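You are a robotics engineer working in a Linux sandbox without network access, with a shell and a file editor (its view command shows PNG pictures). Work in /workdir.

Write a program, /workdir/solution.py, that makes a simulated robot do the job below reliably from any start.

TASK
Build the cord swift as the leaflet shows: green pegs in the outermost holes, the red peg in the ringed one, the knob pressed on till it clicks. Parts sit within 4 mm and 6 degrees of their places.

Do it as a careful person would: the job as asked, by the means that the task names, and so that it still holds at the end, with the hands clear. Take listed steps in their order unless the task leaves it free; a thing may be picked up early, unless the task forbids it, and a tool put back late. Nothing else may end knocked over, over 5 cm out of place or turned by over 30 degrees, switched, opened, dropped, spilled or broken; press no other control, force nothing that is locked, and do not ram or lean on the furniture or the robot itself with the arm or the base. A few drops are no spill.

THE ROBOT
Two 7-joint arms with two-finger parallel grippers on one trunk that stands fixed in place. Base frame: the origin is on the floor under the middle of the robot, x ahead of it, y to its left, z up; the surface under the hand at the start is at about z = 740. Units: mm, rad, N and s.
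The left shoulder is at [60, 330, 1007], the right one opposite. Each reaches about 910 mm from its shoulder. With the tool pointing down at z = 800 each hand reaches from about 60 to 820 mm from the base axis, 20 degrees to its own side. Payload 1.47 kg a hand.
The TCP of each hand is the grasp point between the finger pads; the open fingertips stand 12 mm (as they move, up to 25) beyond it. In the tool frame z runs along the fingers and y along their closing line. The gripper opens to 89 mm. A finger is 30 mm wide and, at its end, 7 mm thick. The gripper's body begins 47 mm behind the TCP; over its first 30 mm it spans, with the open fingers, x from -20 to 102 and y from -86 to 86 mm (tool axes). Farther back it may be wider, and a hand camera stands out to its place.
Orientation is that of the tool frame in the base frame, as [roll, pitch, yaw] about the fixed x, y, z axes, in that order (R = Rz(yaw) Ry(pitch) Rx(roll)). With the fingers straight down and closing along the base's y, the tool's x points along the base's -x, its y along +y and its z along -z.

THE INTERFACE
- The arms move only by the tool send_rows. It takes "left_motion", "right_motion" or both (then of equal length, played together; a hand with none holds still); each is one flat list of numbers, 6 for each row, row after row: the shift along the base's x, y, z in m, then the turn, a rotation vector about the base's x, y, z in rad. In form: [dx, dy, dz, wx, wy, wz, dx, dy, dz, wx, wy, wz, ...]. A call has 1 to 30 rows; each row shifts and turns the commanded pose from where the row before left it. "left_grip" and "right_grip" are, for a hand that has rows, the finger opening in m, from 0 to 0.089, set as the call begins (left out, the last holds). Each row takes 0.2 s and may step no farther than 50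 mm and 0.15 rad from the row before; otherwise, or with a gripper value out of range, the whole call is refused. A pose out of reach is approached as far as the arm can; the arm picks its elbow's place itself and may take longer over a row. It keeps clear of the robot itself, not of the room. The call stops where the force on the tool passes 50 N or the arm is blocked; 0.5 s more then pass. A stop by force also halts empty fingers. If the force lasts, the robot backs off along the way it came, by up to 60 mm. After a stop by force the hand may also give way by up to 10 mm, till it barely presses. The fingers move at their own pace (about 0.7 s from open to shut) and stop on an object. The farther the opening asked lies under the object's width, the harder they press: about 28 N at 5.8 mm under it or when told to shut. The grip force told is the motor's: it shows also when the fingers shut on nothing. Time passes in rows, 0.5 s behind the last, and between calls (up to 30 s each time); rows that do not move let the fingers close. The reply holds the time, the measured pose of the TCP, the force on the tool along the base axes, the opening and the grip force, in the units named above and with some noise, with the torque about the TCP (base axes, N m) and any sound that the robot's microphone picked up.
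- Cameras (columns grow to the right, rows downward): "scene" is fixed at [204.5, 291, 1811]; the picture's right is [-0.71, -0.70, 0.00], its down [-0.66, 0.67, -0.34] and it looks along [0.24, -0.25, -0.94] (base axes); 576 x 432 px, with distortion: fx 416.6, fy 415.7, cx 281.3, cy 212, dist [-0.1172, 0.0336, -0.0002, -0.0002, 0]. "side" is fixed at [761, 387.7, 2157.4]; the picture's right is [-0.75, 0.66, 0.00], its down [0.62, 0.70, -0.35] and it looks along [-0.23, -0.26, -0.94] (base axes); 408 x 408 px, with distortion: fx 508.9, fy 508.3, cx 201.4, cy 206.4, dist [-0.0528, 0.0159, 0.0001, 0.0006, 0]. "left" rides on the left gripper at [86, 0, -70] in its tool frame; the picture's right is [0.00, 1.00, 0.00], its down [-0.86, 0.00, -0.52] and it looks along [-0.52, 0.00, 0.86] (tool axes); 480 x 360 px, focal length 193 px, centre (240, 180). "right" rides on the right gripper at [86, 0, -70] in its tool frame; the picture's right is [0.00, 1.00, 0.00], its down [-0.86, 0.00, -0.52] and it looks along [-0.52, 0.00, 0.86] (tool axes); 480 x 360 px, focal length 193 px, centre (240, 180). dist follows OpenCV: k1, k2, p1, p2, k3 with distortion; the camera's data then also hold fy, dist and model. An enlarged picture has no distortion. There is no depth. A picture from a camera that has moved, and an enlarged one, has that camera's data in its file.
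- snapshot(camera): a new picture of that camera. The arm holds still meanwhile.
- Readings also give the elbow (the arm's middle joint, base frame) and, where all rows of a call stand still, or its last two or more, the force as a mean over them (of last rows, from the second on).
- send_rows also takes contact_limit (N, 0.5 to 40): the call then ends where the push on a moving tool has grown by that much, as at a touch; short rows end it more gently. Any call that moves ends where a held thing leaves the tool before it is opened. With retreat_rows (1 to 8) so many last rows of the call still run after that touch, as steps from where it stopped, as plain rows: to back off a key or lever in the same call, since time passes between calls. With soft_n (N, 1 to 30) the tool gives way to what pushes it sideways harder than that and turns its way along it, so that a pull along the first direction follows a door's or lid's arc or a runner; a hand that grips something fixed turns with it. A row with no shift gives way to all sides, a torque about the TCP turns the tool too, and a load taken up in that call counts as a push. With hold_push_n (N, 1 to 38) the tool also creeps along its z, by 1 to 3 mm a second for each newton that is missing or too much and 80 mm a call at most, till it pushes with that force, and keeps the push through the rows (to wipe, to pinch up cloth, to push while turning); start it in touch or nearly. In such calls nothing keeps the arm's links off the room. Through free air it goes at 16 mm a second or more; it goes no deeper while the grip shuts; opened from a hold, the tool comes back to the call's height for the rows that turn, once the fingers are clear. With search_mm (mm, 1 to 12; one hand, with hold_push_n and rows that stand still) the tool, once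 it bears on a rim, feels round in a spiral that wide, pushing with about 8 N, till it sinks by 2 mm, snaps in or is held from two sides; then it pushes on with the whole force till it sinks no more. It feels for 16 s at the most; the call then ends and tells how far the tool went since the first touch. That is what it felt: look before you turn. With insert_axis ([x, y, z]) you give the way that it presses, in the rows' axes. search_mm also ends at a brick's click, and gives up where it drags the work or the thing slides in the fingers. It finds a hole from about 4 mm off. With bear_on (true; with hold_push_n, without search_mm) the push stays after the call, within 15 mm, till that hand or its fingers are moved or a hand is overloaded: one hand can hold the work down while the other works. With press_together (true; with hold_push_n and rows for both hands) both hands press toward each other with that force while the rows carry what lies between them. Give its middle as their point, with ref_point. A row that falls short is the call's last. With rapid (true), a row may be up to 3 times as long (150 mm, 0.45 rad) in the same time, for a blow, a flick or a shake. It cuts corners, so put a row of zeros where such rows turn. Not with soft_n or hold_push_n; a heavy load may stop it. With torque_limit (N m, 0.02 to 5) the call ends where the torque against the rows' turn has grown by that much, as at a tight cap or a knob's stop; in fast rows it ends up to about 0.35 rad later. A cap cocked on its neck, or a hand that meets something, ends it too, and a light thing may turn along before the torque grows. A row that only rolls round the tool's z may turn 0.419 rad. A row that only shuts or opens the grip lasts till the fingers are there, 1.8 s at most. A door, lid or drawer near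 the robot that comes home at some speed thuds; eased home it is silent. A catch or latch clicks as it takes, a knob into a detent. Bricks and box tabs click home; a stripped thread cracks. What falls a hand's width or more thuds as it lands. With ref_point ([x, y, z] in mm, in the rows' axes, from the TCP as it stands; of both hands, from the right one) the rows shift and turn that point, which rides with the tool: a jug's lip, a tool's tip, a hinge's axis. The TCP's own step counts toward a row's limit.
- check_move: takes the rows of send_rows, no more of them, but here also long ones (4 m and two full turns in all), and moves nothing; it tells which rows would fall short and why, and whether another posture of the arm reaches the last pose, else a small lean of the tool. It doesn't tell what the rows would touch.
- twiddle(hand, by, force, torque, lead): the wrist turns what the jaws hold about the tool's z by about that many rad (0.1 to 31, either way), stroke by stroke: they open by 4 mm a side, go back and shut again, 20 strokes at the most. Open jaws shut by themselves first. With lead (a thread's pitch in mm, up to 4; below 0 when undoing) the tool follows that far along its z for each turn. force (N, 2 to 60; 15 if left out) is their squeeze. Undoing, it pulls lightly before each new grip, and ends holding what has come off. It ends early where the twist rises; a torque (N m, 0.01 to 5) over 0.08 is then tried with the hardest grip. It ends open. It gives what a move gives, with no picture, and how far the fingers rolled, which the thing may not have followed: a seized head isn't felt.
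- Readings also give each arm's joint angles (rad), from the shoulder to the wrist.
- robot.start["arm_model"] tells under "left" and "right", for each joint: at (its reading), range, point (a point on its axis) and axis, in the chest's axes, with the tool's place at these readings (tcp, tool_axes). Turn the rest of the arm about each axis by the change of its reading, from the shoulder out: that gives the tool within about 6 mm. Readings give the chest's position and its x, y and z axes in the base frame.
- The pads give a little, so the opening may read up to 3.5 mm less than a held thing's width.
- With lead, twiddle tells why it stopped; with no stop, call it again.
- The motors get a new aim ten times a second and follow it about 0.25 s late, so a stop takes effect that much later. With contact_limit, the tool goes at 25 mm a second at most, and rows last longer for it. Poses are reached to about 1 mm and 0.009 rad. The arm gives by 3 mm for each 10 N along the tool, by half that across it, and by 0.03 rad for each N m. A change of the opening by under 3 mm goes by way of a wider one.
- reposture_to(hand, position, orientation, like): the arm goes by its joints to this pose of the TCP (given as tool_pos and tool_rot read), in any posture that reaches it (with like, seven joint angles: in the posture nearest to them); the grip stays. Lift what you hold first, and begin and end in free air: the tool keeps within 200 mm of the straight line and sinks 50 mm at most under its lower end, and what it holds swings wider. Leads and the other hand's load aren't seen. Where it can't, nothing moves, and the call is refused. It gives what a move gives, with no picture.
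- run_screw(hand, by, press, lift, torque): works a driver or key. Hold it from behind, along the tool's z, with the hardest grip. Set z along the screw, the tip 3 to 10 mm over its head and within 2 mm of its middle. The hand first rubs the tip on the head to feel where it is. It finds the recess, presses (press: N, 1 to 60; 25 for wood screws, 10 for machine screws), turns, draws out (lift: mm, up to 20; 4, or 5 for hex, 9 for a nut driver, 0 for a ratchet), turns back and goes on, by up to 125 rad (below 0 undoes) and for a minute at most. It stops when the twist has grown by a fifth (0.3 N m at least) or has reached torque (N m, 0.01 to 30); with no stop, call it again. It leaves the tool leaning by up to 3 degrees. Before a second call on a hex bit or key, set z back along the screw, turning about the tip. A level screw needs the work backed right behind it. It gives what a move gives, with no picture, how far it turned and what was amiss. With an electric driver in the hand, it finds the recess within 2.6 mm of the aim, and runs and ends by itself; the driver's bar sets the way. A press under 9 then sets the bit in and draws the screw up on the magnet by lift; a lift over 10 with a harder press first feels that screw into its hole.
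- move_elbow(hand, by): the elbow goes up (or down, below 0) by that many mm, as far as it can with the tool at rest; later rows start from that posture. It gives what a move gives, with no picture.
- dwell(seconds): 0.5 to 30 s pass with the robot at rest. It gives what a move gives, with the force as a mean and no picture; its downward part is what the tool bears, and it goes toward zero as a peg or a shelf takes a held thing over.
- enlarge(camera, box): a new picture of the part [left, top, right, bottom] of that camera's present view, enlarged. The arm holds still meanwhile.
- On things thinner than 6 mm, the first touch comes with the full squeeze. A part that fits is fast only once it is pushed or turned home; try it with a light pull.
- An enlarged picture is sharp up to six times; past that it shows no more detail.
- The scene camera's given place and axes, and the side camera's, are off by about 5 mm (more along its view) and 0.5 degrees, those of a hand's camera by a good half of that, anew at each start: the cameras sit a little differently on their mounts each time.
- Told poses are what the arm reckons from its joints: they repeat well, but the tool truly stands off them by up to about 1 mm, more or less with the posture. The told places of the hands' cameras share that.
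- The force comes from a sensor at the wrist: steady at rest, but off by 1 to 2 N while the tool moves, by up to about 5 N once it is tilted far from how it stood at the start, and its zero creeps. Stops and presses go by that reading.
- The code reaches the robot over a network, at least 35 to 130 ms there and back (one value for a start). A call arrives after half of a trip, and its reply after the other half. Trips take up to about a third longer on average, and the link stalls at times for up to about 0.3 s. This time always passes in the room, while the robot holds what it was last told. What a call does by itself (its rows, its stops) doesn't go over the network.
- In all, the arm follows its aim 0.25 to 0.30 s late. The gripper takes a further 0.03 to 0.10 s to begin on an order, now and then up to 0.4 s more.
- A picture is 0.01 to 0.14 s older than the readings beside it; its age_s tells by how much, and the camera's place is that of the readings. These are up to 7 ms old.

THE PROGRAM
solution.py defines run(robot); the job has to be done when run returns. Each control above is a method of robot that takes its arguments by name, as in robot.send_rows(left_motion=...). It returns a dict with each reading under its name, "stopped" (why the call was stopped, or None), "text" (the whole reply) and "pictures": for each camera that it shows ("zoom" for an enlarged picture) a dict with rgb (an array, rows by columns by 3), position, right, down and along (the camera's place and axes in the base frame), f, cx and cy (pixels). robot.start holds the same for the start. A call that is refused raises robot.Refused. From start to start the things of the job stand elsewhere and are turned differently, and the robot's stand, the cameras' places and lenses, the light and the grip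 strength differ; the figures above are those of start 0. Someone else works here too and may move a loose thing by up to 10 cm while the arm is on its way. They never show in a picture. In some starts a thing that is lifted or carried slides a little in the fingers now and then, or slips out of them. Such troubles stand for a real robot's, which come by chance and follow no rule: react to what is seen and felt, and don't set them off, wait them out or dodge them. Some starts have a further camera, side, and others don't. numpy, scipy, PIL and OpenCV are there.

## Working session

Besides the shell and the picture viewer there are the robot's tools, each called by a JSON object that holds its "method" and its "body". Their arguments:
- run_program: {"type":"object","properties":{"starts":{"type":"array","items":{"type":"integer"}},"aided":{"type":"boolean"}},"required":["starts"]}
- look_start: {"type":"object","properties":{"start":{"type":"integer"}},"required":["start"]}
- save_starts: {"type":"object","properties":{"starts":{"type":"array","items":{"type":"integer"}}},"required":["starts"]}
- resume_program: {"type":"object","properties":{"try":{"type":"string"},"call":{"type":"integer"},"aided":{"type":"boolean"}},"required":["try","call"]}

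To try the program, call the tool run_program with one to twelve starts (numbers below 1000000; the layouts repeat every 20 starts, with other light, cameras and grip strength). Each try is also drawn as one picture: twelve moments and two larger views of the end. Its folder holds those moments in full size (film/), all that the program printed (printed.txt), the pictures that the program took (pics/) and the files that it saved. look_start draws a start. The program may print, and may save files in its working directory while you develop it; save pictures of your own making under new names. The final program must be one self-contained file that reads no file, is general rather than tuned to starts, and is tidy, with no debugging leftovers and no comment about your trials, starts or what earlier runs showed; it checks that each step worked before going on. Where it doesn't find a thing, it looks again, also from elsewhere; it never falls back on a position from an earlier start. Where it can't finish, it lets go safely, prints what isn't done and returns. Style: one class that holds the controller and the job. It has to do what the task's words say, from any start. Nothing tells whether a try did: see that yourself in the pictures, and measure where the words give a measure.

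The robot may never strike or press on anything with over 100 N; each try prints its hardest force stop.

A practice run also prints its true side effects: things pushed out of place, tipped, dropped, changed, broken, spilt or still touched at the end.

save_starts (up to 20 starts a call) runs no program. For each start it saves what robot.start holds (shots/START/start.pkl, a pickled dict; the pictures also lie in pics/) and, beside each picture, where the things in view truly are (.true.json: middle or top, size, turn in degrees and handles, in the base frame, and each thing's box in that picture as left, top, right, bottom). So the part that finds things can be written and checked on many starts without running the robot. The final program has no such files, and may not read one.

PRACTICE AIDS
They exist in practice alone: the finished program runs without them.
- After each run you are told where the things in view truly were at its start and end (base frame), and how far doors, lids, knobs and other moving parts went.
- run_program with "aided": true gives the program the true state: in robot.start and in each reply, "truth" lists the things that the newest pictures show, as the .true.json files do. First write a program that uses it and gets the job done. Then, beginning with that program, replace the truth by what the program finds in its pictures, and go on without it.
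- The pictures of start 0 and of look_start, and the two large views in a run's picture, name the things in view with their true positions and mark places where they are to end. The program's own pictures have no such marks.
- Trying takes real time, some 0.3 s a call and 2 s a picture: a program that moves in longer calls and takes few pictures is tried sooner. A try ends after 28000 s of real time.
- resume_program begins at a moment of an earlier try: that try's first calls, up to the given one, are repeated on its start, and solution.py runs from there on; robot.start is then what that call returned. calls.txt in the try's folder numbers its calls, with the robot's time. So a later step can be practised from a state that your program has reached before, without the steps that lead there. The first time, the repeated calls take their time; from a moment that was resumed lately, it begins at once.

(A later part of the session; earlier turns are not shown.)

```bash
cd /workdir; cat part1.py
```

```text
"""Builds the cord swift of the leaflet. Units: mm, rad, N. A pose is a 4 x 4 matrix in the base frame."""

from collections import Counter
from contextlib import suppress
from functools import cache, reduce
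from itertools import product
from types import SimpleNamespace

import cv2
import numpy as np
from numpy.linalg import inv, norm
from scipy.ndimage import gaussian_filter1d
from scipy.spatial.transform import Rotation

QUARTER = np.pi / 2
TABLE = 740.0
SIDE = {"left": 1, "right": -1}
SHOULDER = {hand: np.array([60.0, 330.0 * side, 1007.0]) for hand, side in SIDE.items()}
PARK = {hand: np.array([370.0, 315.0 * side, 1220.0]) for hand, side in SIDE.items()}
PARKED_JOINTS = [0.05, -0.42, 0, 1.71, 0, 1.86, 0.05]
CAMERA = np.array([86.0, 0, -70])  # in the tool frame
OPEN = 89.0
HOVER = 60.0  # how high over a grasp the hand looks
ROOM = 28.0  # how far a loose part has to lie from the swift
ROLL = 0.87  # how far a bar is rolled to make it fall onto its next face
TOPPLE = 0.7  # how far a round part may lean and still fall back onto its underside
PATIENCE = 12  # how many moves one step of the leaflet may take
ROUNDS = 30  # how often the table may be surveyed
FIXED = 1e-4  # the spread of what a fit is not to change


# ---------------------------------------------------------------- geometry

def wrap(angle):
    return (angle + np.pi) % (2 * np.pi) - np.pi


def unit(vectors):
    return vectors / norm(vectors, axis=-1, keepdims=True)


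def dot(a, b):
    return (a * b).sum(-1, keepdims=True)


def frame(shift=(0, 0, 0), turn=(0, 0, 0)):
    """A pose, or a stack of poses, from a shift and a rotation vector."""
    pose = np.tile(np.eye(4), (*np.shape(turn)[:-1], 1, 1))
    pose[..., :3, :3] = Rotation.from_rotvec(turn).as_matrix()
    pose[..., :3, 3] = shift
    return pose


def upright(x=0, y=0, z=0, yaw=0):
    return frame((x, y, z), (0, 0, yaw))


def raised(pose, by):
    return upright(z=by) @ pose


def drawn_back(tool, by):
    """A tool pose moved upward within the plane of its fingers."""
    return frame(by * ((0, 0, 1) - tool[2, 1] * tool[:3, 1])) @ tool


def apply(pose, points):
    """Points in the frame of a pose, or of each of a stack of poses, as seen from outside."""
    return points @ np.swapaxes(pose[..., :3, :3], -1, -2) + pose[..., None, :3, 3]


def heading(pose):
    return np.arctan2(pose[1, 0], pose[0, 0])


def lean(pose):
    return np.arccos(np.clip(pose[2, 2], -1, 1))


def rotation_between(a, b):
    return Rotation.from_matrix(b[:3, :3] @ a[:3, :3].T).as_rotvec()


def tool_pose(point, yaw=0.0, tilt=0.0):
    """The fingers point down and the camera stands out toward yaw; tilt swings the fingertips that way."""
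    return upright(*point, yaw) @ frame(turn=(0, -tilt, 0)) @ np.diag([1.0, -1, -1, 1])


def tool_yaw(pose):
    return np.arctan2(pose[..., 0, 1], -pose[..., 1, 1])


def bearing(hand, pose):
    return np.arctan2(pose[..., 1, 3] - SHOULDER[hand][1], pose[..., 0, 3] - SHOULDER[hand][0])


def box(xs, ys, zs):
    return np.array(list(product(xs, ys, zs)), float)


def box_faces(solid):
    """The planes of the box round a solid, each as its outward normal and offset."""
    return np.c_[np.vstack([np.eye(3), -np.eye(3)]), np.r_[-solid.max(0), solid.min(0)]]


def box_skin(solid, spacing=13):
    """Points all over the box round a solid."""
    low, high = solid.min(0), solid.max(0)
    points = box(*[np.linspace(a, b, int((b - a) // spacing) + 2) for a, b in zip(low, high)])
    return points[((points == low) | (points == high)).any(1)]


def lathe(*profile, corners=32):
    """The corners of a round solid, from pairs of radius and height."""
    angle = np.arange(corners) * 2 * np.pi / corners
    return np.vstack([np.c_[r * np.cos(angle), r * np.sin(angle), np.full(corners, z)] for r, z in profile])


# ---------------------------------------------------------------- the kit

def shape(solids, colour=None, lines=(), is_round=False):
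    """A thing made of convex solids, with its origin in the middle of its underside."""
    corners = np.vstack(solids)
    size = np.ptp(corners, axis=0)
    return SimpleNamespace(solids=solids, colour=colour, lines=lines, is_round=is_round, size=size, corners=corners,
                           middle=upright(z=size[2] / 2), faces=box_faces(corners), skin=box_skin(corners),
                           rim=box_skin(corners * (1, 1, 0 if size[2] < 30 else 1), 30))


def ring(corners, facing, window=None):
    """The edge of a flat, level patch that faces up (1) or down (-1); it may show only through a window."""
    return SimpleNamespace(corners=corners, facing=facing, window=window)


def hole(x, top, bottom):
    """The rims of a chamfered hole, as seen from either end."""
    lines = []
    for near, far, way in ((top, bottom, 1), (bottom, top, -1)):
        outer, mouth, end = (lathe(rim) + (x, 0, 0) for rim in ((6.6, near), (5.4, near - 1.2 * way),
                                                                 (5.4, far + 1.2 * way)))
        lines += [ring(outer, way), ring(mouth, way), ring(end, way, mouth)]
    return lines


def bar(length, width, height, colour, peg_holes=()):
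    """A bar with a half-lap notch, which opens upward in the pale ones."""
    half, gap, sides = length / 2, width / 2 + 0.4, (-width / 2, width / 2)
    ends = (gap, half), (-half, -gap)
    notched, web = (1, (0, height / 2)) if colour == "pale" else (-1, (height / 2, height))
    lines = [ring(box(xs, sides, (height * (way > 0),)), way) for way in (1, -1)
             for xs in (ends if way == notched else [(-half, half)])]
    lines += hole(0, *web[::-1]) + [rim for x in np.outer(peg_holes, (1, -1)).flat for rim in hole(x, height, 0)[:2]]
    return shape([*(box(xs, sides, (0, height)) for xs in ends), box((-half, half), sides, web)], colour, lines)


def disc(radius, height, chamfer, colour):
    profile = (radius - chamfer, 0), (radius, chamfer), (radius, height - chamfer), (radius - chamfer, height)
    return shape([lathe(*profile)], colour, hole(0, height, 0), is_round=True)


def peg(length, colour):
    return shape([lathe((3.7, 0), (5, 1.3), (5, 26)), lathe((7, 26), (7, length - 3.5), (4.5, length))], colour,
                 is_round=True)


def ball(radius, centre, colour):
    latitudes = np.linspace(-np.arcsin(centre / radius), np.pi / 2, 14)
    solid = lathe(*zip(radius * np.cos(latitudes), centre + radius * np.sin(latitudes)))
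    form = shape([solid], colour, [ring(lathe((3.9, 0)), -1)], is_round=True)
    form.middle = upright(z=centre)
    return form


def wedge(depth, width, height, colour):
    """A stand whose front slopes up and away."""
    sides = (-width / 2, width / 2)
    form = shape([np.vstack([box((-depth / 2, depth / 2), sides, (0,)), box((depth / 2,), sides, (height,))])], colour)
    form.faces[2] = np.array([-height, 0, depth, -height * depth / 2]) / np.hypot(height, depth)
    return form


def open_fingers():
    """Pad, plate and rib of both wide-open fingers, in the tool frame."""
    arc = np.linspace(0, np.pi / 2, 5)
    solids = []
    for half, faces, tip, r in ((14, (44.35, 46.3), 10.3, 0.5), (16.4, (46.3, 51.4), 11.4, 3.4),
                                (8.6, (51, 58.2), 1.7, 3.1)):
        profile = [*zip(half - r + r * np.cos(arc), tip - r + r * np.sin(arc)), (half, -28)]
        slab = np.array([(s * x, y, z) for x, z in profile for s in (1, -1) for y in faces])
        solids += [slab, slab * (1, -1, 1)]
    return shape(solids, "black")


GREEN_PEGS = [f"green peg {i}" for i in (1, 2, 3, 4)]
PEGS = [*GREEN_PEGS, "red peg"]
SHAPES = {
    "pale foot": bar(260, 40, 28, "pale"),
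    "dark foot": bar(260, 40, 28, "dark"),
    "axle": shape([lathe((3.8, 0), (5, 1.2), (5, 73.8), (3.8, 75)), lathe((3.5, 75), (3.5, 86), (2.5, 87))],
                  "steel", [ring(lathe(rim), 1) for rim in ((5, 73.8), (2.5, 87))], is_round=True),
    "spacer": disc(25, 20, 2, "white"),
    "pale arm": bar(360, 32, 20, "pale", (80, 120, 160)),
    "dark arm": bar(360, 32, 20, "dark", (80, 120, 160)),
    "collar": disc(15, 10, 1.2, "brass"),
    "knob": ball(16, 11, "yellow"),
    **{name: peg(110, "green") for name in GREEN_PEGS},
    "red peg": peg(60, "red"),
    "block": shape([box((-144, 144), (-25, 25), (0, 28))], "wood"),
    "leaflet": wedge(193, 420, 265, "white"),
}
RING = shape([lathe((14, 0), (14, 1))], "red")
# The leaflet's steps: what a part goes on, its place there, how far it slides in, and how high over its underside
# the fingertips end when they hold it.
STEPS = {
    name: SimpleNamespace(support=support, place=place, lead=lead, fingers=fingers)
    for name, support, place, lead, fingers in (
        ("pale foot", "site", upright(), 0, 4),
        ("dark foot", "pale foot", upright(yaw=np.pi / 2), 28, 4),
        ("axle", "dark foot", upright(z=3), 25, 47),
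        ("spacer", "dark foot", upright(z=28), 63, 3),
        ("pale arm", "dark foot", upright(z=48, yaw=-np.pi / 2), 43, 3),
        ("dark arm", "pale arm", upright(yaw=np.pi / 2), 43, 3),
        ("collar", "dark arm", upright(z=20), 23, 1.5),
        ("knob", "dark arm", upright(z=32), 11, 2),
        (GREEN_PEGS[0], "pale arm", upright(160, 0, 6), 14, 80),
        (GREEN_PEGS[1], "pale arm", upright(-160, 0, 6), 14, 80),
        (GREEN_PEGS[2], "dark arm", upright(160, 0, 6), 14, 80),
        (GREEN_PEGS[3], "dark arm", upright(-160, 0, 6), 14, 80),
        ("red peg", "dark arm", upright(80, 0, 6), 14, 33),
    )
}
# Where along the block its pegs stand.
IN_BLOCK = dict(zip([*GREEN_PEGS[:2], "red peg", *GREEN_PEGS[2:], "axle"], range(-120, 121, 48)))
# Colours against the table's: ranges of log(red / blue), log(red / green) and log(brightness).
COLOURS = {
    "table": ((-0.3, 0.1), (-0.06, 0.06), (-0.9, 0.35)),
    "pale": ((0.52, 1.0), (0.2, 0.42), (0.15, 2)),
    "dark": ((0.45, 1.0), (0.3, 0.55), (-0.8, 0.05)),
    "wood": ((0.55, 1.1), (0.25, 0.5), (-0.3, 2)),
    "white": ((0.15, 0.48), (0.07, 0.25), (0.35, 2)),
    "yellow": ((1.0, 3), (0.15, 0.5), (-0.6, 2)),
    "brass": ((0.7, 3), (0.15, 0.5), (-0.6, 2)),
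    "green": ((0.1, 0.7), (-0.6, -0.07), (-1, 1)),
    "red": ((0.7, 3), (0.62, 3), (-1, 1)),
}
GLARING = ("pale", "wood", "white", "brass")  # colours that a lamp can turn plain white
# How red, green and blue change outward over the edge of a colour that stands out from all others.
CONTRAST = {"black": (0.13, 0.13, 0.13), "green": (0.4, -0.8, 0.4), "red": (-0.7, 0.5, 0.2),
            "yellow": (-0.3, -0.3, 0.6)}


def finger_tip(width):
    """How far the fingertips stand beyond the TCP at an opening."""
    return np.sqrt(55**2 - (width / 2 - 9) ** 2) - 30


def gripper_solids(width):
    """Boxes round the fingers, their links and the gripper's body, in the tool frame."""
    half, tip = width / 2, finger_tip(width)
    side = [box((-17, 17), (half - 0.5, half + 7.5), (tip - 42, tip - 2.5)),
            box((-14, 14), (half - 0.5, half + 7.5), (tip - 3, tip + 0.3)),
            box((-10, 10), (half, half + 15), (tip - 60, tip - 8)),
            box((-10, 10), (half - 8, half + 34), (tip - 75, tip - 42)),
            box((-8, 8), (half, half + 53), (tip - 90, tip - 60))]
    return side + [b * (1, -1, 1) for b in side] + [box((-27, 27), (-52, 52), (-110, -47))]


# ---------------------------------------------------------------- fitting outlines to pictures

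def project(view, points):
    seen = apply(inv(view.pose), points)
    depth = np.maximum(seen[..., 2], 1.0)
    return view.centre + view.focal * seen[..., :2] / depth[..., None], depth


def hull(view, solid, pose):
    """The corners of a solid that make up its outline, and their places in the picture."""
    pixels = project(view, apply(pose, solid))[0]
    order = cv2.convexHull(pixels.astype(np.float32), returnPoints=False).ravel()
    return solid[order], pixels[order]


def within(polygon, pixels):
    normal = (np.roll(polygon, -1, axis=0) - polygon)[:, ::-1] * (1, -1)
    return (pixels @ normal.T - (polygon * normal).sum(1)).max(1) < 0


def hidden(view, points, covers):
    """Which points lie in or behind the boxes round the covers, a list of poses with their solids."""
    found = np.zeros(len(points), bool)
    for pose, solids in covers:
        start, eye = apply(inv(pose), points), apply(inv(pose), view.pose[None, :3, 3])
        ray = eye - start + 1e-6
        for solid in solids:
            a, b = (solid.min(0) - start) / ray, (solid.max(0) - start) / ray
            enter, leave = np.minimum(a, b).max(1), np.maximum(a, b).min(1)
            found |= (leave > np.maximum(enter, 2.5 / norm(ray, axis=1))) & (enter < 1)
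    return found


def trace(view, solid, pose, spacing):
    """Points along the outline of a convex solid, their places in the picture and their outward normals there."""
    corners, pixels = hull(view, solid, pose)
    edge = np.roll(pixels, -1, axis=0) - pixels
    length = norm(edge, axis=1) + 1e-9
    ends = np.cumsum(length)
    at = np.linspace(0, ends[-1], int(np.clip(ends[-1] / spacing, 12, 1500)), endpoint=False)
    i = np.searchsorted(ends, at, side="right")
    rest = ((ends[i] - at) / length[i])[:, None]
    points = apply(pose, corners[i] * rest + np.roll(corners, -1, axis=0)[i] * (1 - rest))
    return points, project(view, points)[0], edge[i, ::-1] * (1, -1) / length[i, None]


def outline(view, form, pose, covers):
    """Visible points of a shape's outline and hole rims, their outward normals in the picture, and which are rims."""
    polygons = [hull(view, solid, pose)[1] for solid in form.solids]
    found = []
    for solid in form.solids:
        points, pixels, normals = trace(view, solid, pose, 5)
        keep = ~np.any([within(polygon, pixels + 1.5 * normals) for polygon in polygons], axis=0)
        found.append(np.c_[points, pixels, normals, np.zeros(len(keep))][keep])
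    eye = (inv(pose) @ view.pose)[:3, 3]
    for edge in form.lines:
        if (eye[2] - edge.corners[0, 2]) * edge.facing > 0.3 * norm(eye - edge.corners, axis=1).min():
            points, pixels, normals = trace(view, edge.corners, pose, 5)
            keep = ~hidden(view, points + 1.5 * edge.facing * pose[:3, 2], [(pose, form.solids)])
            if edge.window is not None:
                keep = within(hull(view, edge.window, pose)[1], pixels + 2 * normals)
            found.append(np.c_[points, pixels, normals, np.ones(len(keep))][keep])
    points, pixels, normals, on_rim = np.split(np.vstack(found), (3, 5, 7), axis=1)
    keep = ((pixels > 4) & (pixels < np.array(view.rgb.shape[1::-1]) - 5)).all(1)
    keep[keep] = ~hidden(view, points[keep], covers + view.covers)
    return points[keep], normals[keep], on_rim[keep, 0] > 0


def edge_strength(slope, mean, kind):
    """From 0 to 1, how much of an edge of that kind there is where the colour has this slope and this mean."""
    change = slope / (mean + 6)
    if kind in CONTRAST:
        strength = np.maximum(change @ np.float32(CONTRAST[kind]), 0)
    else:
        r, g, b = np.moveaxis(change, -1, 0)
        strength = np.hypot(np.hypot(r - b, r - g) / 2, (r + g + b) * (0.1 if kind == "steel" else 0.027))
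    return strength / (strength + 0.08)


def edge_maps(rgb, kind, blur):
    """The blurred edge strength at every pixel, for each of 16 directions."""
    image, mean = (cv2.GaussianBlur(rgb, (0, 0), sigma) for sigma in (0.8, 3))
    across, down = cv2.Sobel(image, -1, 1, 0) / 4, cv2.Sobel(image, -1, 0, 1) / 4
    return np.array([cv2.GaussianBlur(edge_strength(across * cos + down * sin, mean, kind), (0, 0), blur)
                     for cos, sin, _ in np.float32(lathe((1, 0), corners=16))])


def sight(view, form, pose, basis, covers):
    """A shape's outline in a view, and how many pixels each point moves as the shape moves in the basis."""
    points, normal, rim = outline(view, form, pose, covers)
    pixels, depth = project(view, points)
    pull = np.dstack([np.broadcast_to(np.eye(2) * view.focal, (len(points), 2, 2)), view.centre - pixels])
    pull = pull / depth[:, None, None] @ view.pose[:3, :3].T @ basis[:3, :3]
    flow = np.dstack([pull, np.cross(apply(inv(basis), points)[:, None], pull)])
    kind = form.colour if form.colour in (*CONTRAST, "steel") else "any"
    return SimpleNamespace(view=view, pixels=pixels, normal=normal, rim=rim, flow=flow, scale=view.focal / depth,
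                           outward=np.einsum("ni,nij->nj", normal, flow), kinds=((kind, ~rim), ("steel", rim)))


def outline_scores(seen, moves, blur):
    """For each of the moves, how much edge lies under the outline."""
    score = np.zeros(len(moves))
    stride = 1 + len(seen.pixels) // 200
    for kind, which in seen.kinds:
        i = np.flatnonzero(which)[::stride]
        if len(i):
            way = np.rint(np.arctan2(seen.normal[i, 1], seen.normal[i, 0]) * 8 / np.pi).astype(int) % 16
            u, v = (np.rint(seen.pixels[i, k] + moves @ seen.flow[i, k].T).astype(np.int32).clip(0, size - 1)
                    for k, size in enumerate(seen.view.rgb.shape[1::-1]))
            left, top = max(u.min() - 12, 0), max(v.min() - 12, 0)
            maps = edge_maps(seen.view.rgb[top:v.max() + 13, left:u.max() + 13], kind, blur)
            score += maps[way, v - top, u - left].sum(1) * stride
    return score


def nearest_edges(seen, window):
    """For each outline point, how far out along its normal the picture's edge lies, and how strong that is."""
    offsets = np.arange(-window - 4, window + 4.1, 0.5)
    line = seen.pixels[:, None] + offsets[:, None] * seen.normal[:, None]
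    tangent = seen.normal[:, None, ::-1] * (1, -1)
    rgb = np.mean([cv2.remap(seen.view.rgb, (line + k * tangent).astype(np.float32), None, cv2.INTER_LINEAR,
                             borderMode=cv2.BORDER_REPLICATE) for k in (-1.3, 0, 1.3)], axis=0)
    slope, mean = 4 * gaussian_filter1d(rgb, 1.6, axis=1, order=1), gaussian_filter1d(rgb, 6, axis=1)
    s = np.zeros(rgb.shape[:2])
    for kind, which in seen.kinds:
        s[which] = edge_strength(slope[which], mean[which], kind)
    peak = (s >= np.roll(s, 1, 1)) & (s >= np.roll(s, -1, 1)) & (s > 0.17) & (np.abs(offsets) <= window)
    k = np.argmax(peak * s * (1 - 0.3 * (offsets / window) ** 2), axis=1)
    rows = np.arange(len(k))
    before, at, after = s[rows, k - 1], s[rows, k], s[rows, k + 1]
    found = peak[rows, k]
    return (offsets[k] + 0.25 * (after - before) / np.maximum(2 * at - before - after, 1e-6)) * found, at * found


def fit_outline(form, pose, basis, sigma, views, covers):
    """Moves a pose till the shape's outline lies on the pictures' edges; sigma is how far it may be off, as a shift
    and a turn in the basis. Returns the pose and the share of the visible outline that found an edge."""
    sigma = np.asarray(sigma, float)
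    move = np.zeros(6)

    def moved():
        return basis @ frame(move[:3], move[3:]) @ inv(basis) @ pose

    def sights():
        found = [sight(view, form, moved(), basis @ frame(move[:3]), covers) for view in views]
        return [seen for seen in found if len(seen.pixels) >= 8]

    span, step = 2.5 * sigma, np.inf
    while step > 2:
        if not (seen := sights()):
            return pose, 0.0
        gain = np.max([np.percentile(np.abs(s.outward), 85, axis=0) for s in seen], axis=0) + 1e-6
        step = 1.5
        while np.prod(2 * np.rint(span * gain / step) + 1) > 8000:
            step *= 1.15
        axes = [np.arange(-n, n + 1) * step / g for n, g in zip(np.rint(span * gain / step), gain)]
        grid = np.stack(np.meshgrid(*axes), -1).reshape(-1, 6)
        score = sum(outline_scores(s, grid, 0.5 * step) for s in seen)
        move += grid[np.argmax(score * (1 - 0.008 * (((move + grid) / sigma) ** 2).sum(1)))]
        span = np.minimum(0.7 * span, 1.5 * step / gain)
    # Two further unknowns take up how far blur and chamfers shift all outer edges and all rims.
    prior = np.r_[sigma, 0.3, 0.3] ** -2
    for window in (4.0, 3.0, 3.0, 2.5, 2.5):
        if not (seen := sights()):
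            return pose, 0.0
        shift, strength = map(np.concatenate, zip(*[nearest_edges(s, window) for s in seen]))
        slopes = np.vstack([np.c_[s.outward, ~s.rim, s.rim] for s in seen])
        noise = np.concatenate([0.4 + 0.08 * s.scale for s in seen])
        change = np.zeros(8)
        for _ in range(4):
            miss = (shift - slopes @ change) / noise
            weight = strength / (1 + miss**2 / window) ** 2 / noise**2 * min(1, 120 / len(miss))
            change = np.linalg.solve(slopes.T @ (slopes * weight[:, None]) + np.diag(prior),
                                     slopes.T @ (weight * shift) - prior * np.r_[move, 0, 0])
        move += change[:6]
    return moved(), float(np.mean((strength > 0) & (np.abs(miss) < 2)))
```

```bash
cd /workdir; cat part2.py part3.py
```

```text
# ---------------------------------------------------------------- finding things on the table

CELL = 3.0
CELLS = np.dstack(np.meshgrid(np.arange(150, 1250, CELL), np.arange(-750, 750, CELL), indexing="ij"))


def silhouette(view, pose, solids):
    mask = np.zeros(view.rgb.shape[:2], np.uint8)
    for solid in solids:
        cv2.fillConvexPoly(mask, np.rint(hull(view, solid, pose)[1]).astype(np.int32), 1)
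    return mask


def colours(view):
    """For each colour, how well every pixel matches it; and which pixels the gripper leaves free."""
    if view.colours is None:
        free = np.float32(~np.any([silhouette(view, *cover) for cover in view.covers], axis=0))
        free = cv2.erode(free, np.ones((7, 7)), borderType=cv2.BORDER_CONSTANT, borderValue=0)
        rgb = cv2.GaussianBlur(view.rgb, (0, 0), 0.6) + 4
        ahead = rgb[(free > 0) & ((np.indices(free.shape)[0] < view.centre[1]) | (view.focal > 250))]
        blue = ahead[:, 2] / ahead[:, 0]
        r, g, b = np.moveaxis(np.log(rgb / np.median(ahead[blue > 0.87 * np.percentile(blue, 92)], axis=0)), -1, 0)
        features = np.dstack([r - b, r - g, (r + g + b) / 3])
        # Steel has no colour of its own; it shows as a light streak where it mirrors the ceiling.
        grey = rgb.mean(2).clip(0, 255)
        streak = np.log(grey / cv2.medianBlur(np.uint8(grey), 2 * round(view.focal / 24) + 1))
        view.colours = {"free": free, "steel": (streak / 0.35).clip(0, 1) * free}
        for name, ranges in COLOURS.items():
            low, high = np.float32(ranges).T
            inside = np.minimum(features - low, high - features) / np.float32([0.15, 0.08, 0.15])
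            glare = (rgb[..., :2].min(2) > 245) & (name in GLARING)
            view.colours[name] = np.maximum((inside.min(2) + 1).clip(0, 1), glare) * free
    return view.colours


def sample(view, image, points):
    return cv2.remap(image, project(view, points)[0].astype(np.float32), None, cv2.INTER_LINEAR)


def from_above(views, colour, height):
    """A map of where a colour lies at a height. Any view that sees the table through a cell clears it."""
    cells = np.dstack([CELLS, np.full(CELLS.shape[:2], height)])
    layers = [sample(view, np.dstack([colours(view)[name] for name in (colour, "free", "table")]), cells)
              for view in views]
    match, free, table = np.moveaxis(np.array(layers), -1, 0)
    return table.max(0) if colour == "table" else match.sum(0) / (free.sum(0) + 0.01) * (1 - table.max(0))


def footprint(pose, size, margin):
    """The cells of the map within a margin of a rectangle."""
    local = (CELLS - pose[:2, 3]) @ upright(yaw=heading(pose))[:2, :2]
    return (np.abs(local) < np.asarray(size[:2]) / 2 + margin).all(-1)


def patches(evidence, size, is_round, count):
    """The places where a patch of that length and width stands out most from its surroundings, with their scores."""
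    reach = np.ceil((np.hypot(*size[:2]) / 2 + 12) / CELL)
    offsets = np.dstack(np.mgrid[-reach:reach + 1, -reach:reach + 1]) * CELL
    yaws = [0] if is_round else np.arange(0, np.pi, 14 / size[0]) - np.pi / 2
    scores = []
    for yaw in yaws:
        along, across = np.moveaxis(np.abs(offsets @ upright(yaw=yaw)[:2, :2]), -1, 0)
        if is_round:
            along = across = np.hypot(along, across)
        along, across = along - size[0] / 2, across - size[1] / 2
        inside, sides, ends = (along < 0) & (across < 0), np.abs(across - 6) < 4, np.abs(along - 7) < 5
        if not is_round:
            sides, ends = sides & (along < 0), ends & (across < 0)
        kernel = inside / inside.sum() - 0.5 * sides / sides.sum() - 0.5 * ends / ends.sum()
        scores.append(cv2.filter2D(evidence, -1, kernel, borderType=cv2.BORDER_CONSTANT))
    best, turn = np.max(scores, axis=0), np.argmax(scores, axis=0)
    found = []
    for _ in range(count):
        cell = np.unravel_index(np.argmax(best), best.shape)
        found.append((upright(*CELLS[cell], TABLE, yaws[turn[cell]]), best[cell]))
        best[footprint(found[-1][0], size, 8)] = 0
    return found


# ---------------------------------------------------------------- finding a part that lies anyhow

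def tipped(form, angle):
    """The pose of a part that rests on the ground, tipped over by an angle, with its middle over the origin. A round
    part tips its top toward x; a bar rolls about its length."""
    pose = frame(turn=(0, angle, 0) if form.is_round else (angle, 0, 0)) @ inv(form.middle)
    return raised(pose, -apply(pose, form.corners)[:, 2].min())


def tipping(form, pose):
    """By what angle a part is tipped over, if it comes to rest from this pose."""
    if not form.is_round:
        return np.rint(np.arctan2(pose[2, 1], pose[2, 2]) / QUARTER) * QUARTER
    return 0.0 if lean(pose) < TOPPLE else lean(pose) if form is SHAPES["knob"] else QUARTER


def levelled(form, pose):
    """The same pose with the part turned about its own axis till it is tipped in no other way than it can rest."""
    x, y, z = pose[2, :3]
    turn = (0, 0, np.arctan2(-y, -x)) if form.is_round else (tipping(form, pose) - np.arctan2(y, z), 0, 0)
    return pose @ form.middle @ frame(turn=turn) @ inv(form.middle)


def stance(form, pose):
    """The frame under the middle of a part, whether it stands or lies; it is level if the part rests flat."""
    angle = tipping(form, pose)
    return levelled(form, pose) @ inv(tipped(form, angle)) if angle else pose


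def askew(form, pose):
    base = stance(form, pose)
    return lean(base) > 0.01 or abs(base[2, 3] - TABLE) > 1


def rested(form, pose):
    """The nearest pose in which a part rests flat on the table."""
    if angle := tipping(form, pose):
        return upright(*(pose @ form.middle)[:2, 3], TABLE, heading(stance(form, pose))) @ tipped(form, angle)
    return upright(*(pose @ upright(z=form.size[2]))[:2, 3], TABLE, heading(pose))


def lookalikes(name, pose):
    """The poses in which a part fills about the same room as in this one."""
    form = SHAPES[name]
    middle = levelled(form, pose) @ form.middle
    if not form.is_round:
        middles = [raised(middle, height) @ frame(turn=(roll * QUARTER, 0, 0))
                   for height, roll in product((0, 10, 20), range(4))]
    elif name in IN_BLOCK:
        middles = [middle, middle @ frame(turn=(0, np.pi, 0))]
    else:
        turns = [] if name == "knob" else lathe((0.6, 0), (1.3, 0), corners=5)
        middles = [frame(middle[:3, 3], turn) for turn in [(0, 0, 0), *turns]]
    return [middle @ inv(form.middle) for middle in middles]


def hole_up(pose, views):
    """The pose of the knob at about this place, if its hole shows as a dark spot; otherwise None."""
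    form = SHAPES["knob"]
    poses = np.array([upright(*(pose @ form.middle)[:2, 3], TABLE, yaw) @ tipped(form, angle)
                      for yaw, angle in product(np.arange(0, 2 * np.pi, 0.1), np.arange(1.3, np.pi, 0.1))])
    points = apply(poses, lathe((1.5, 0), (8, 0), corners=8))
    votes, voters = 0, 1
    for view in views:
        rays = view.pose[:3, 3] - poses[:, :3, 3]
        hole, face = np.split(sample(view, view.rgb[..., 0] * colours(view)["free"], points), 2, axis=1)
        facing = (-(rays * poses[:, :3, 2]).sum(1) > 0.4 * norm(rays, axis=1)) & (face.min(1) > 0)
        votes += facing * np.maximum(1 - hole.mean(1) / (face.min(1) + 1), 0)
        voters += facing
    return poses[np.argmax(votes / voters)] if (votes / voters).max() > 0.15 else None


def traces(view, colour, table, things):
    """Three layers: where a view shows a colour, where that can't come from the room or the things (pairs of shape
    and pose), and how high the things rise that may hide something."""
    match = colours(view)[colour]
    pixels = np.dstack(np.indices(match.shape)[::-1])
    eye = inv(table.pose) @ view.pose
    rays = np.dstack([(pixels - view.centre) / view.focal, np.ones(match.shape)]) @ eye[:3, :3].T
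    ground = eye[:2, 3] + rays[..., :2] * eye[2, 3] / np.maximum(-rays[..., 2:], 0.01)
    telling = colours(view)["free"] * ((np.abs(ground) < table.size / 2 - 8).all(-1) | (colour in ("green", "red")))
    tops = np.zeros_like(match)
    for form, pose in things:
        mask = silhouette(view, pose, form.solids) > 0
        alike = colour in (form.colour, "steel") or match[mask].sum() > 0.2 * mask.sum()
        printed = form is SHAPES["leaflet"]
        margin = round(view.focal / (40 if alike and printed else 150))
        mask = cv2.dilate(np.uint8(mask), np.ones((2 * margin + 1,) * 2)) > 0
        telling[mask] *= not (alike or printed)
        tops[mask] = np.maximum(tops[mask], apply(pose, form.corners)[:, 2].max())
    return np.dstack([cv2.GaussianBlur(match, (0, 0), view.focal / 300), telling, tops])


def hunt(form, views, table, things, places):
    """From poses scattered round some places, climbs to the one in which a shape best covers the traces of its
    colour; low poses are the likelier ones. Returns it with its score."""
    random = np.random.default_rng(0)
    images = [traces(view, form.colour, table, things) for view in views]
    body = (form.skin - form.middle[:3, 3]) * (1 - np.minimum(0.35, 9 / form.size))
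    body = body[random.permutation(len(body))[:40]]
    dull = (body[:, 2] < 25) & (form.colour == "steel")  # upright steel shines only at its top

    def score(poses):
        points = apply(poses, body)
        showing = np.where(dull, 1 - poses[:, 2, 2:3] ** 2, 1)
        showing /= showing.mean(1, keepdims=True)
        votes, voters = 0, 1.5
        for view, image in zip(views, images):
            match, telling, top = np.moveaxis(sample(view, image, points), -1, 0)
            weight = showing * telling * np.maximum(match, points[..., 2] > top)
            votes, voters = votes + (weight * match**2).mean(1), voters + weight.mean(1)
        sunk = np.maximum(TABLE - points[..., 2].min(1), 0)
        return votes / voters * np.exp((TABLE - poses[:, 2, 3]) / 300 - sunk / 10)

    total = 30000
    lying, propped = random.random((2, total)) < 0.5
    pitch = lying * form.is_round * np.pi / 2 + propped * random.normal(0, 40 / form.size.max(), total)
    poses = frame(places[random.integers(len(places), size=total)] + random.normal(0, (15, 15, 0), (total, 3)),
                  Rotation.from_euler("yz", np.c_[pitch, random.uniform(0, 2 * np.pi, total)]).as_rotvec())
    poses[:, 2, 3] += np.abs(poses[:, 2, :3]) @ form.size / 2 + propped * np.abs(random.normal(0, 30, total))
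    scores = np.concatenate([score(some) for some in np.split(poses, 10)])
    for kept, spread in zip(np.geomspace(800, 100, 90).astype(int), np.geomspace(10, 1, 90)):
        best = np.argsort(-scores)[:kept]
        poses, scores = poses[best], scores[best]
        steps = random.normal(0, spread, (kept, 6)) * (random.random((kept, 6)) < 0.5)
        trial = poses @ frame(steps[:, :3], steps[:, 3:] * 2 / form.size.max())
        tried = score(trial)
        poses[tried > scores], scores = trial[tried > scores], np.maximum(tried, scores)
    return poses[np.argmax(scores)] @ inv(form.middle), scores.max()


# ---------------------------------------------------------------- reach and clearance

def obstacle(faces, pose):
    """The planes round a thing in the base frame; it counts as solid down to the floor."""
    planes = faces @ inv(pose)
    return np.delete(planes, np.argmin(planes[:, 2]), axis=0)


def clearances(points, obstacles):
    """For each set of points, its least distance from each obstacle."""
    if points.size > 500000:
        return np.concatenate([clearances(half, obstacles) for half in np.array_split(points, 2)])
    planes, points = np.float32(obstacles).transpose(1, 0, 2), np.float32(points)
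    return reduce(np.maximum, (points @ plane[:, :3].T + plane[:, 3] for plane in planes)).min(-2)


def crowding(points, obstacles, radius=0):
    """For each set of points or balls, a cost for coming near the obstacles; infinite where it may touch one."""
    gaps = clearances(points + (0, 0, 3), obstacles) - radius
    return np.where(gaps < 1.5, np.inf, np.maximum(25 - gaps, 0) ** 2 / 150 + np.maximum(4 - gaps, 0) ** 2).sum(-1)


def posture(hand, poses):
    """How an arm with its elbow up takes tool poses: the flange and the wrist as seen from the shoulder, the way that
    the forearm points, and the way from the wrist to the flange."""
    axis = poses[..., :3, 2]
    flange = poses[..., :3, 3] - 247 * axis - SHOULDER[hand]
    forearm = unit(flange * (1, 1, 0))
    for _ in range(3):
        offset = unit(forearm - dot(forearm, axis) * axis)
        wrist = flange - 76 * offset
        reach = norm(wrist, axis=-1, keepdims=True)
        corner = np.arccos(np.clip((reach**2 + 351**2 - 298**2) / (2 * 351 * reach), -1, 1))
        slope = np.arcsin(wrist[..., 2:] / reach) - corner - 0.22
        forearm = unit(wrist * (1, 1, 0)) * np.cos(slope) + np.sin(slope) * (0, 0, 1)
    return flange, wrist, forearm, offset


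def arm_crowding(hand, poses, obstacles):
    """The crowding of the wrist and the forearm, taken as rows of balls; the wrist's housing may stand out below."""
    flange, wrist, forearm, offset = (way[..., None, :] for way in posture(hand, poses))
    axis = poses[..., None, :3, 2]
    hinge = np.cross(offset, axis)
    along, across = np.split(box((15, -35, -85, -135), (-40, 0, 40), (0,))[:, :2], 2, axis=1)
    balls = [wrist + along * forearm + (across - 50 * hinge[..., 2:]) * hinge, flange + np.c_[-30:91:30] * axis]
    return crowding(np.concatenate(balls, -2) + SHOULDER[hand], obstacles, 52)


def strain(hand, poses, leeway=0):
    """How awkward tool poses are for an arm; infinite where it can't take them, or where they come too near the
    other, parked arm. With leeway, the limits are a little wider."""
    flange, wrist, forearm, offset = posture(hand, poses)
    axis, outward, reach = poses[..., :3, 2], unit(flange * (1, 1, 0)), norm(wrist, axis=-1, keepdims=True)
    bend = np.arccos(dot(forearm, axis))
    twist = np.abs(np.arctan2(dot(offset, poses[..., :3, 1]), dot(offset, poses[..., :3, 0])))
    beside = np.array([flange, flange + 100 * axis]) + SHOULDER[hand] - PARK[hand] * (1, -1, 1)
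    apart = np.hypot(np.maximum(beside[..., :1] - 60, 0), np.maximum(beside[..., 1:2] * SIDE[hand], 0)).min(0)
    cost = (np.maximum(np.abs(reach - 395) - 195, 0) / 30) ** 2 + (np.maximum(0.7 - bend, 0) / 0.3) ** 2 + twist**2 / 4
    possible = ((np.abs(reach - 395) < 245 + 5 * leeway) & (bend > 0.28 - 0.08 * leeway) & (twist < 2.2 + 0.6 * leeway)
                & (dot(offset, outward) > 0.2 - 0.2 * leeway) & (apart > 150 - 15 * leeway))
    return np.where(possible, cost + (np.maximum(220 - apart, 0) / 40) ** 2, np.inf)[..., 0]


@cache
def hand_skin(width):
    """Points all over the gripper and its camera, in the tool frame."""
    behind = [box((76, 106), (-14, 14), (-100, -68)), box((-58, -27), (-18, 18), (-122, -85)),
              box((-42, 42), (-52, 52), (-135, -110))]
    return np.vstack([box_skin(solid) for solid in gripper_solids(width) + behind])


def pinch(x, height, tilt, width):
    """The tool pose that grips a part of that width at x, with the fingers' lowest point at a height."""
    back = 13 * np.clip(tilt / 0.6, -1, 1)
    drop = (13 - abs(back)) * abs(np.sin(tilt)) + 3.4 * (1 - np.cos(tilt))
    return tool_pose((x, 0, height + drop), 0, tilt) @ frame((back, 0, -finger_tip(width)))


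def grasps_standing(name, size):
    """Tool poses on an upright part, each with its cost."""
    length, width, height = size
    if SHAPES[name].is_round:
        offsets = {0: 0, -7: 5} if width > 20 else {0: 0}
    else:
        offsets = {x: (x / 35) ** 2 + 1.5 * (x > 0) for x in np.outer((0, 20, 44, 56, 70, 90, 110, 140), (1, -1)).flat
                   if abs(x) <= length / 2 - 15}
    return [(pinch(x, STEPS[name].fingers + up, tilt, width), offsets[x] + max(3 * tilt, -8 * tilt) + up / 4)
            for x, tilt, up in product(offsets, (-0.3, 0, 0.15, 0.3, 0.45, 0.6, 0.8), (0, 12) if height > 50 else (0,))]


def grasps_lying(name, size):
    """Tool poses on a part that is tipped over, in the level frame under it, each with its cost. All but the rods are
    held by the very fingertips, so that they can be turned close to the table."""
    length, width, height = size
    tilts = (-0.5, -0.25, 0, 0.3, 0.55, 0.8, 1.05)
    if name in IN_BLOCK:
        offsets = np.linspace(8 - length / 2, length / 2 - 8, 2 * int(length / 28) + 1)
        return [(pinch(x, level, tilt, width), 1 + abs(tilt) + (x / 35) ** 2 + (level > 0))
                for x, tilt, level in product(offsets, tilts, (-8, 0.5))]
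    if SHAPES[name].is_round:
        return [(tool_pose((0, 0, width / 2), 0, tilt) @ frame((x, 0, 6 - finger_tip(width))), abs(tilt) + x / 3)
                for x, tilt in product((0, 6), (-0.6, *tilts))]
    return [(pinch(x, height - 9, tilt, width), (x / 35) ** 2 + 5 * tilt)
            for x, tilt in product((-70, -40, 40, 70), (0, 0.3))]


@cache
def grasps(name, angle):
    """Tool poses on a part that is tipped by an angle, by kind of grasp and by turn that leaves the part looking the
    same; the kinds' costs; and the part's width between the fingers."""
    form = SHAPES[name]
    rest = tipped(form, angle)
    size = np.ptp(apply(rest, form.corners), axis=0).round()
    kinds = grasps_standing(name, size) if angle == 0 else [
        (inv(rest) @ upright(yaw=end) @ pose, cost) for pose, cost in grasps_lying(name, size) for end in (0, np.pi)]
    turns = np.array([upright(yaw=yaw) for yaw in np.arange(0, 2 * np.pi, np.pi / 12 if form.is_round else np.pi)])
    poses, costs = zip(*kinds)
    return turns @ np.array(poses)[:, None], np.array(costs), size[1]


def grasp_costs(tools, opening, obstacles, failures, slant=0.0):
    """For each hand, what these tool poses cost. The fingers have to close level, or at a slant, and the camera has to
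    stay high; poses near one at which the hand has failed cost more."""
    costs = np.array([np.maximum(strain(hand, tools), strain(hand, raised(tools, 1.5 * HOVER))) for hand in SIDE])
    roll = np.abs(np.abs(tools[..., 2, 1]) - slant)
    lookout = tools[..., 2, :3] @ CAMERA
    costs += np.where((roll < 0.35) & (lookout > -15), 30 * roll**2 + (np.minimum(lookout - 40, 0) / 25) ** 2, np.inf)
    for hand, pose in failures:
        costs[list(SIDE).index(hand)] += 8 * np.exp(-(((tools - pose) * (1, 1, 1, 0.015)) ** 2).sum((-1, -2)))
    usable = np.isfinite(costs).any(0)
    if usable.any():
        near = obstacles[clearances(tools[usable][:, :3, 3] * (1, 1, 0), obstacles) < 330]
        costs[:, usable] += np.concatenate([crowding(apply(some, hand_skin(opening)), near)
                                            for some in np.array_split(tools[usable], usable.sum() // 50 + 1)])
        costs[:, usable] += [arm_crowding(hand, tools[usable], obstacles) for hand in SIDE]
    return costs


def line(hand, start, end, step=35.0, twist=0.0):
    """Tool poses along a straight line, turning the way round that keeps the wrist off its stops."""
    first = bearing(hand, start) + twist + wrap(tool_yaw(start) - bearing(hand, start) - twist)
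    last = bearing(hand, end) + wrap(tool_yaw(end) - bearing(hand, end))
    slant = upright(yaw=-first) @ start
    swing = rotation_between(slant, upright(yaw=-last) @ end)
    slant[:3, 3] = 0
    count = int(max(norm((end - start)[:3, 3]) / step, np.hypot(last - first, norm(swing)) / 0.12)) + 1
    return [upright(*(start + (end - start) * t)[:3, 3], first + (last - first) * t) @ frame(turn=swing * t) @ slant
            for t in np.arange(1, count + 1) / count]


def spots(table, spacing, turns):
    """Upright poses all over the table."""
    xs, ys = (np.arange(-size / 2 + 30, size / 2 - 30, spacing) for size in table.size)
    grid = np.array(list(product(xs, ys, turns)))
    return table.pose @ frame(grid * (1, 1, 0), grid * (0, 0, 1))


def plan(name, poses):
    """Points round a thing, let down to the floor so that only distances to the sides count."""
    return apply(poses, SHAPES[name].rim) * (1, 1, 0) + (0, 0, TABLE - 60)


def before(name, poses):
    """Those of the poses whose parts go on before this one."""
    earlier = list(STEPS)[:list(STEPS).index(name)]
    return {part: pose for part, pose in poses.items() if part in earlier}
```

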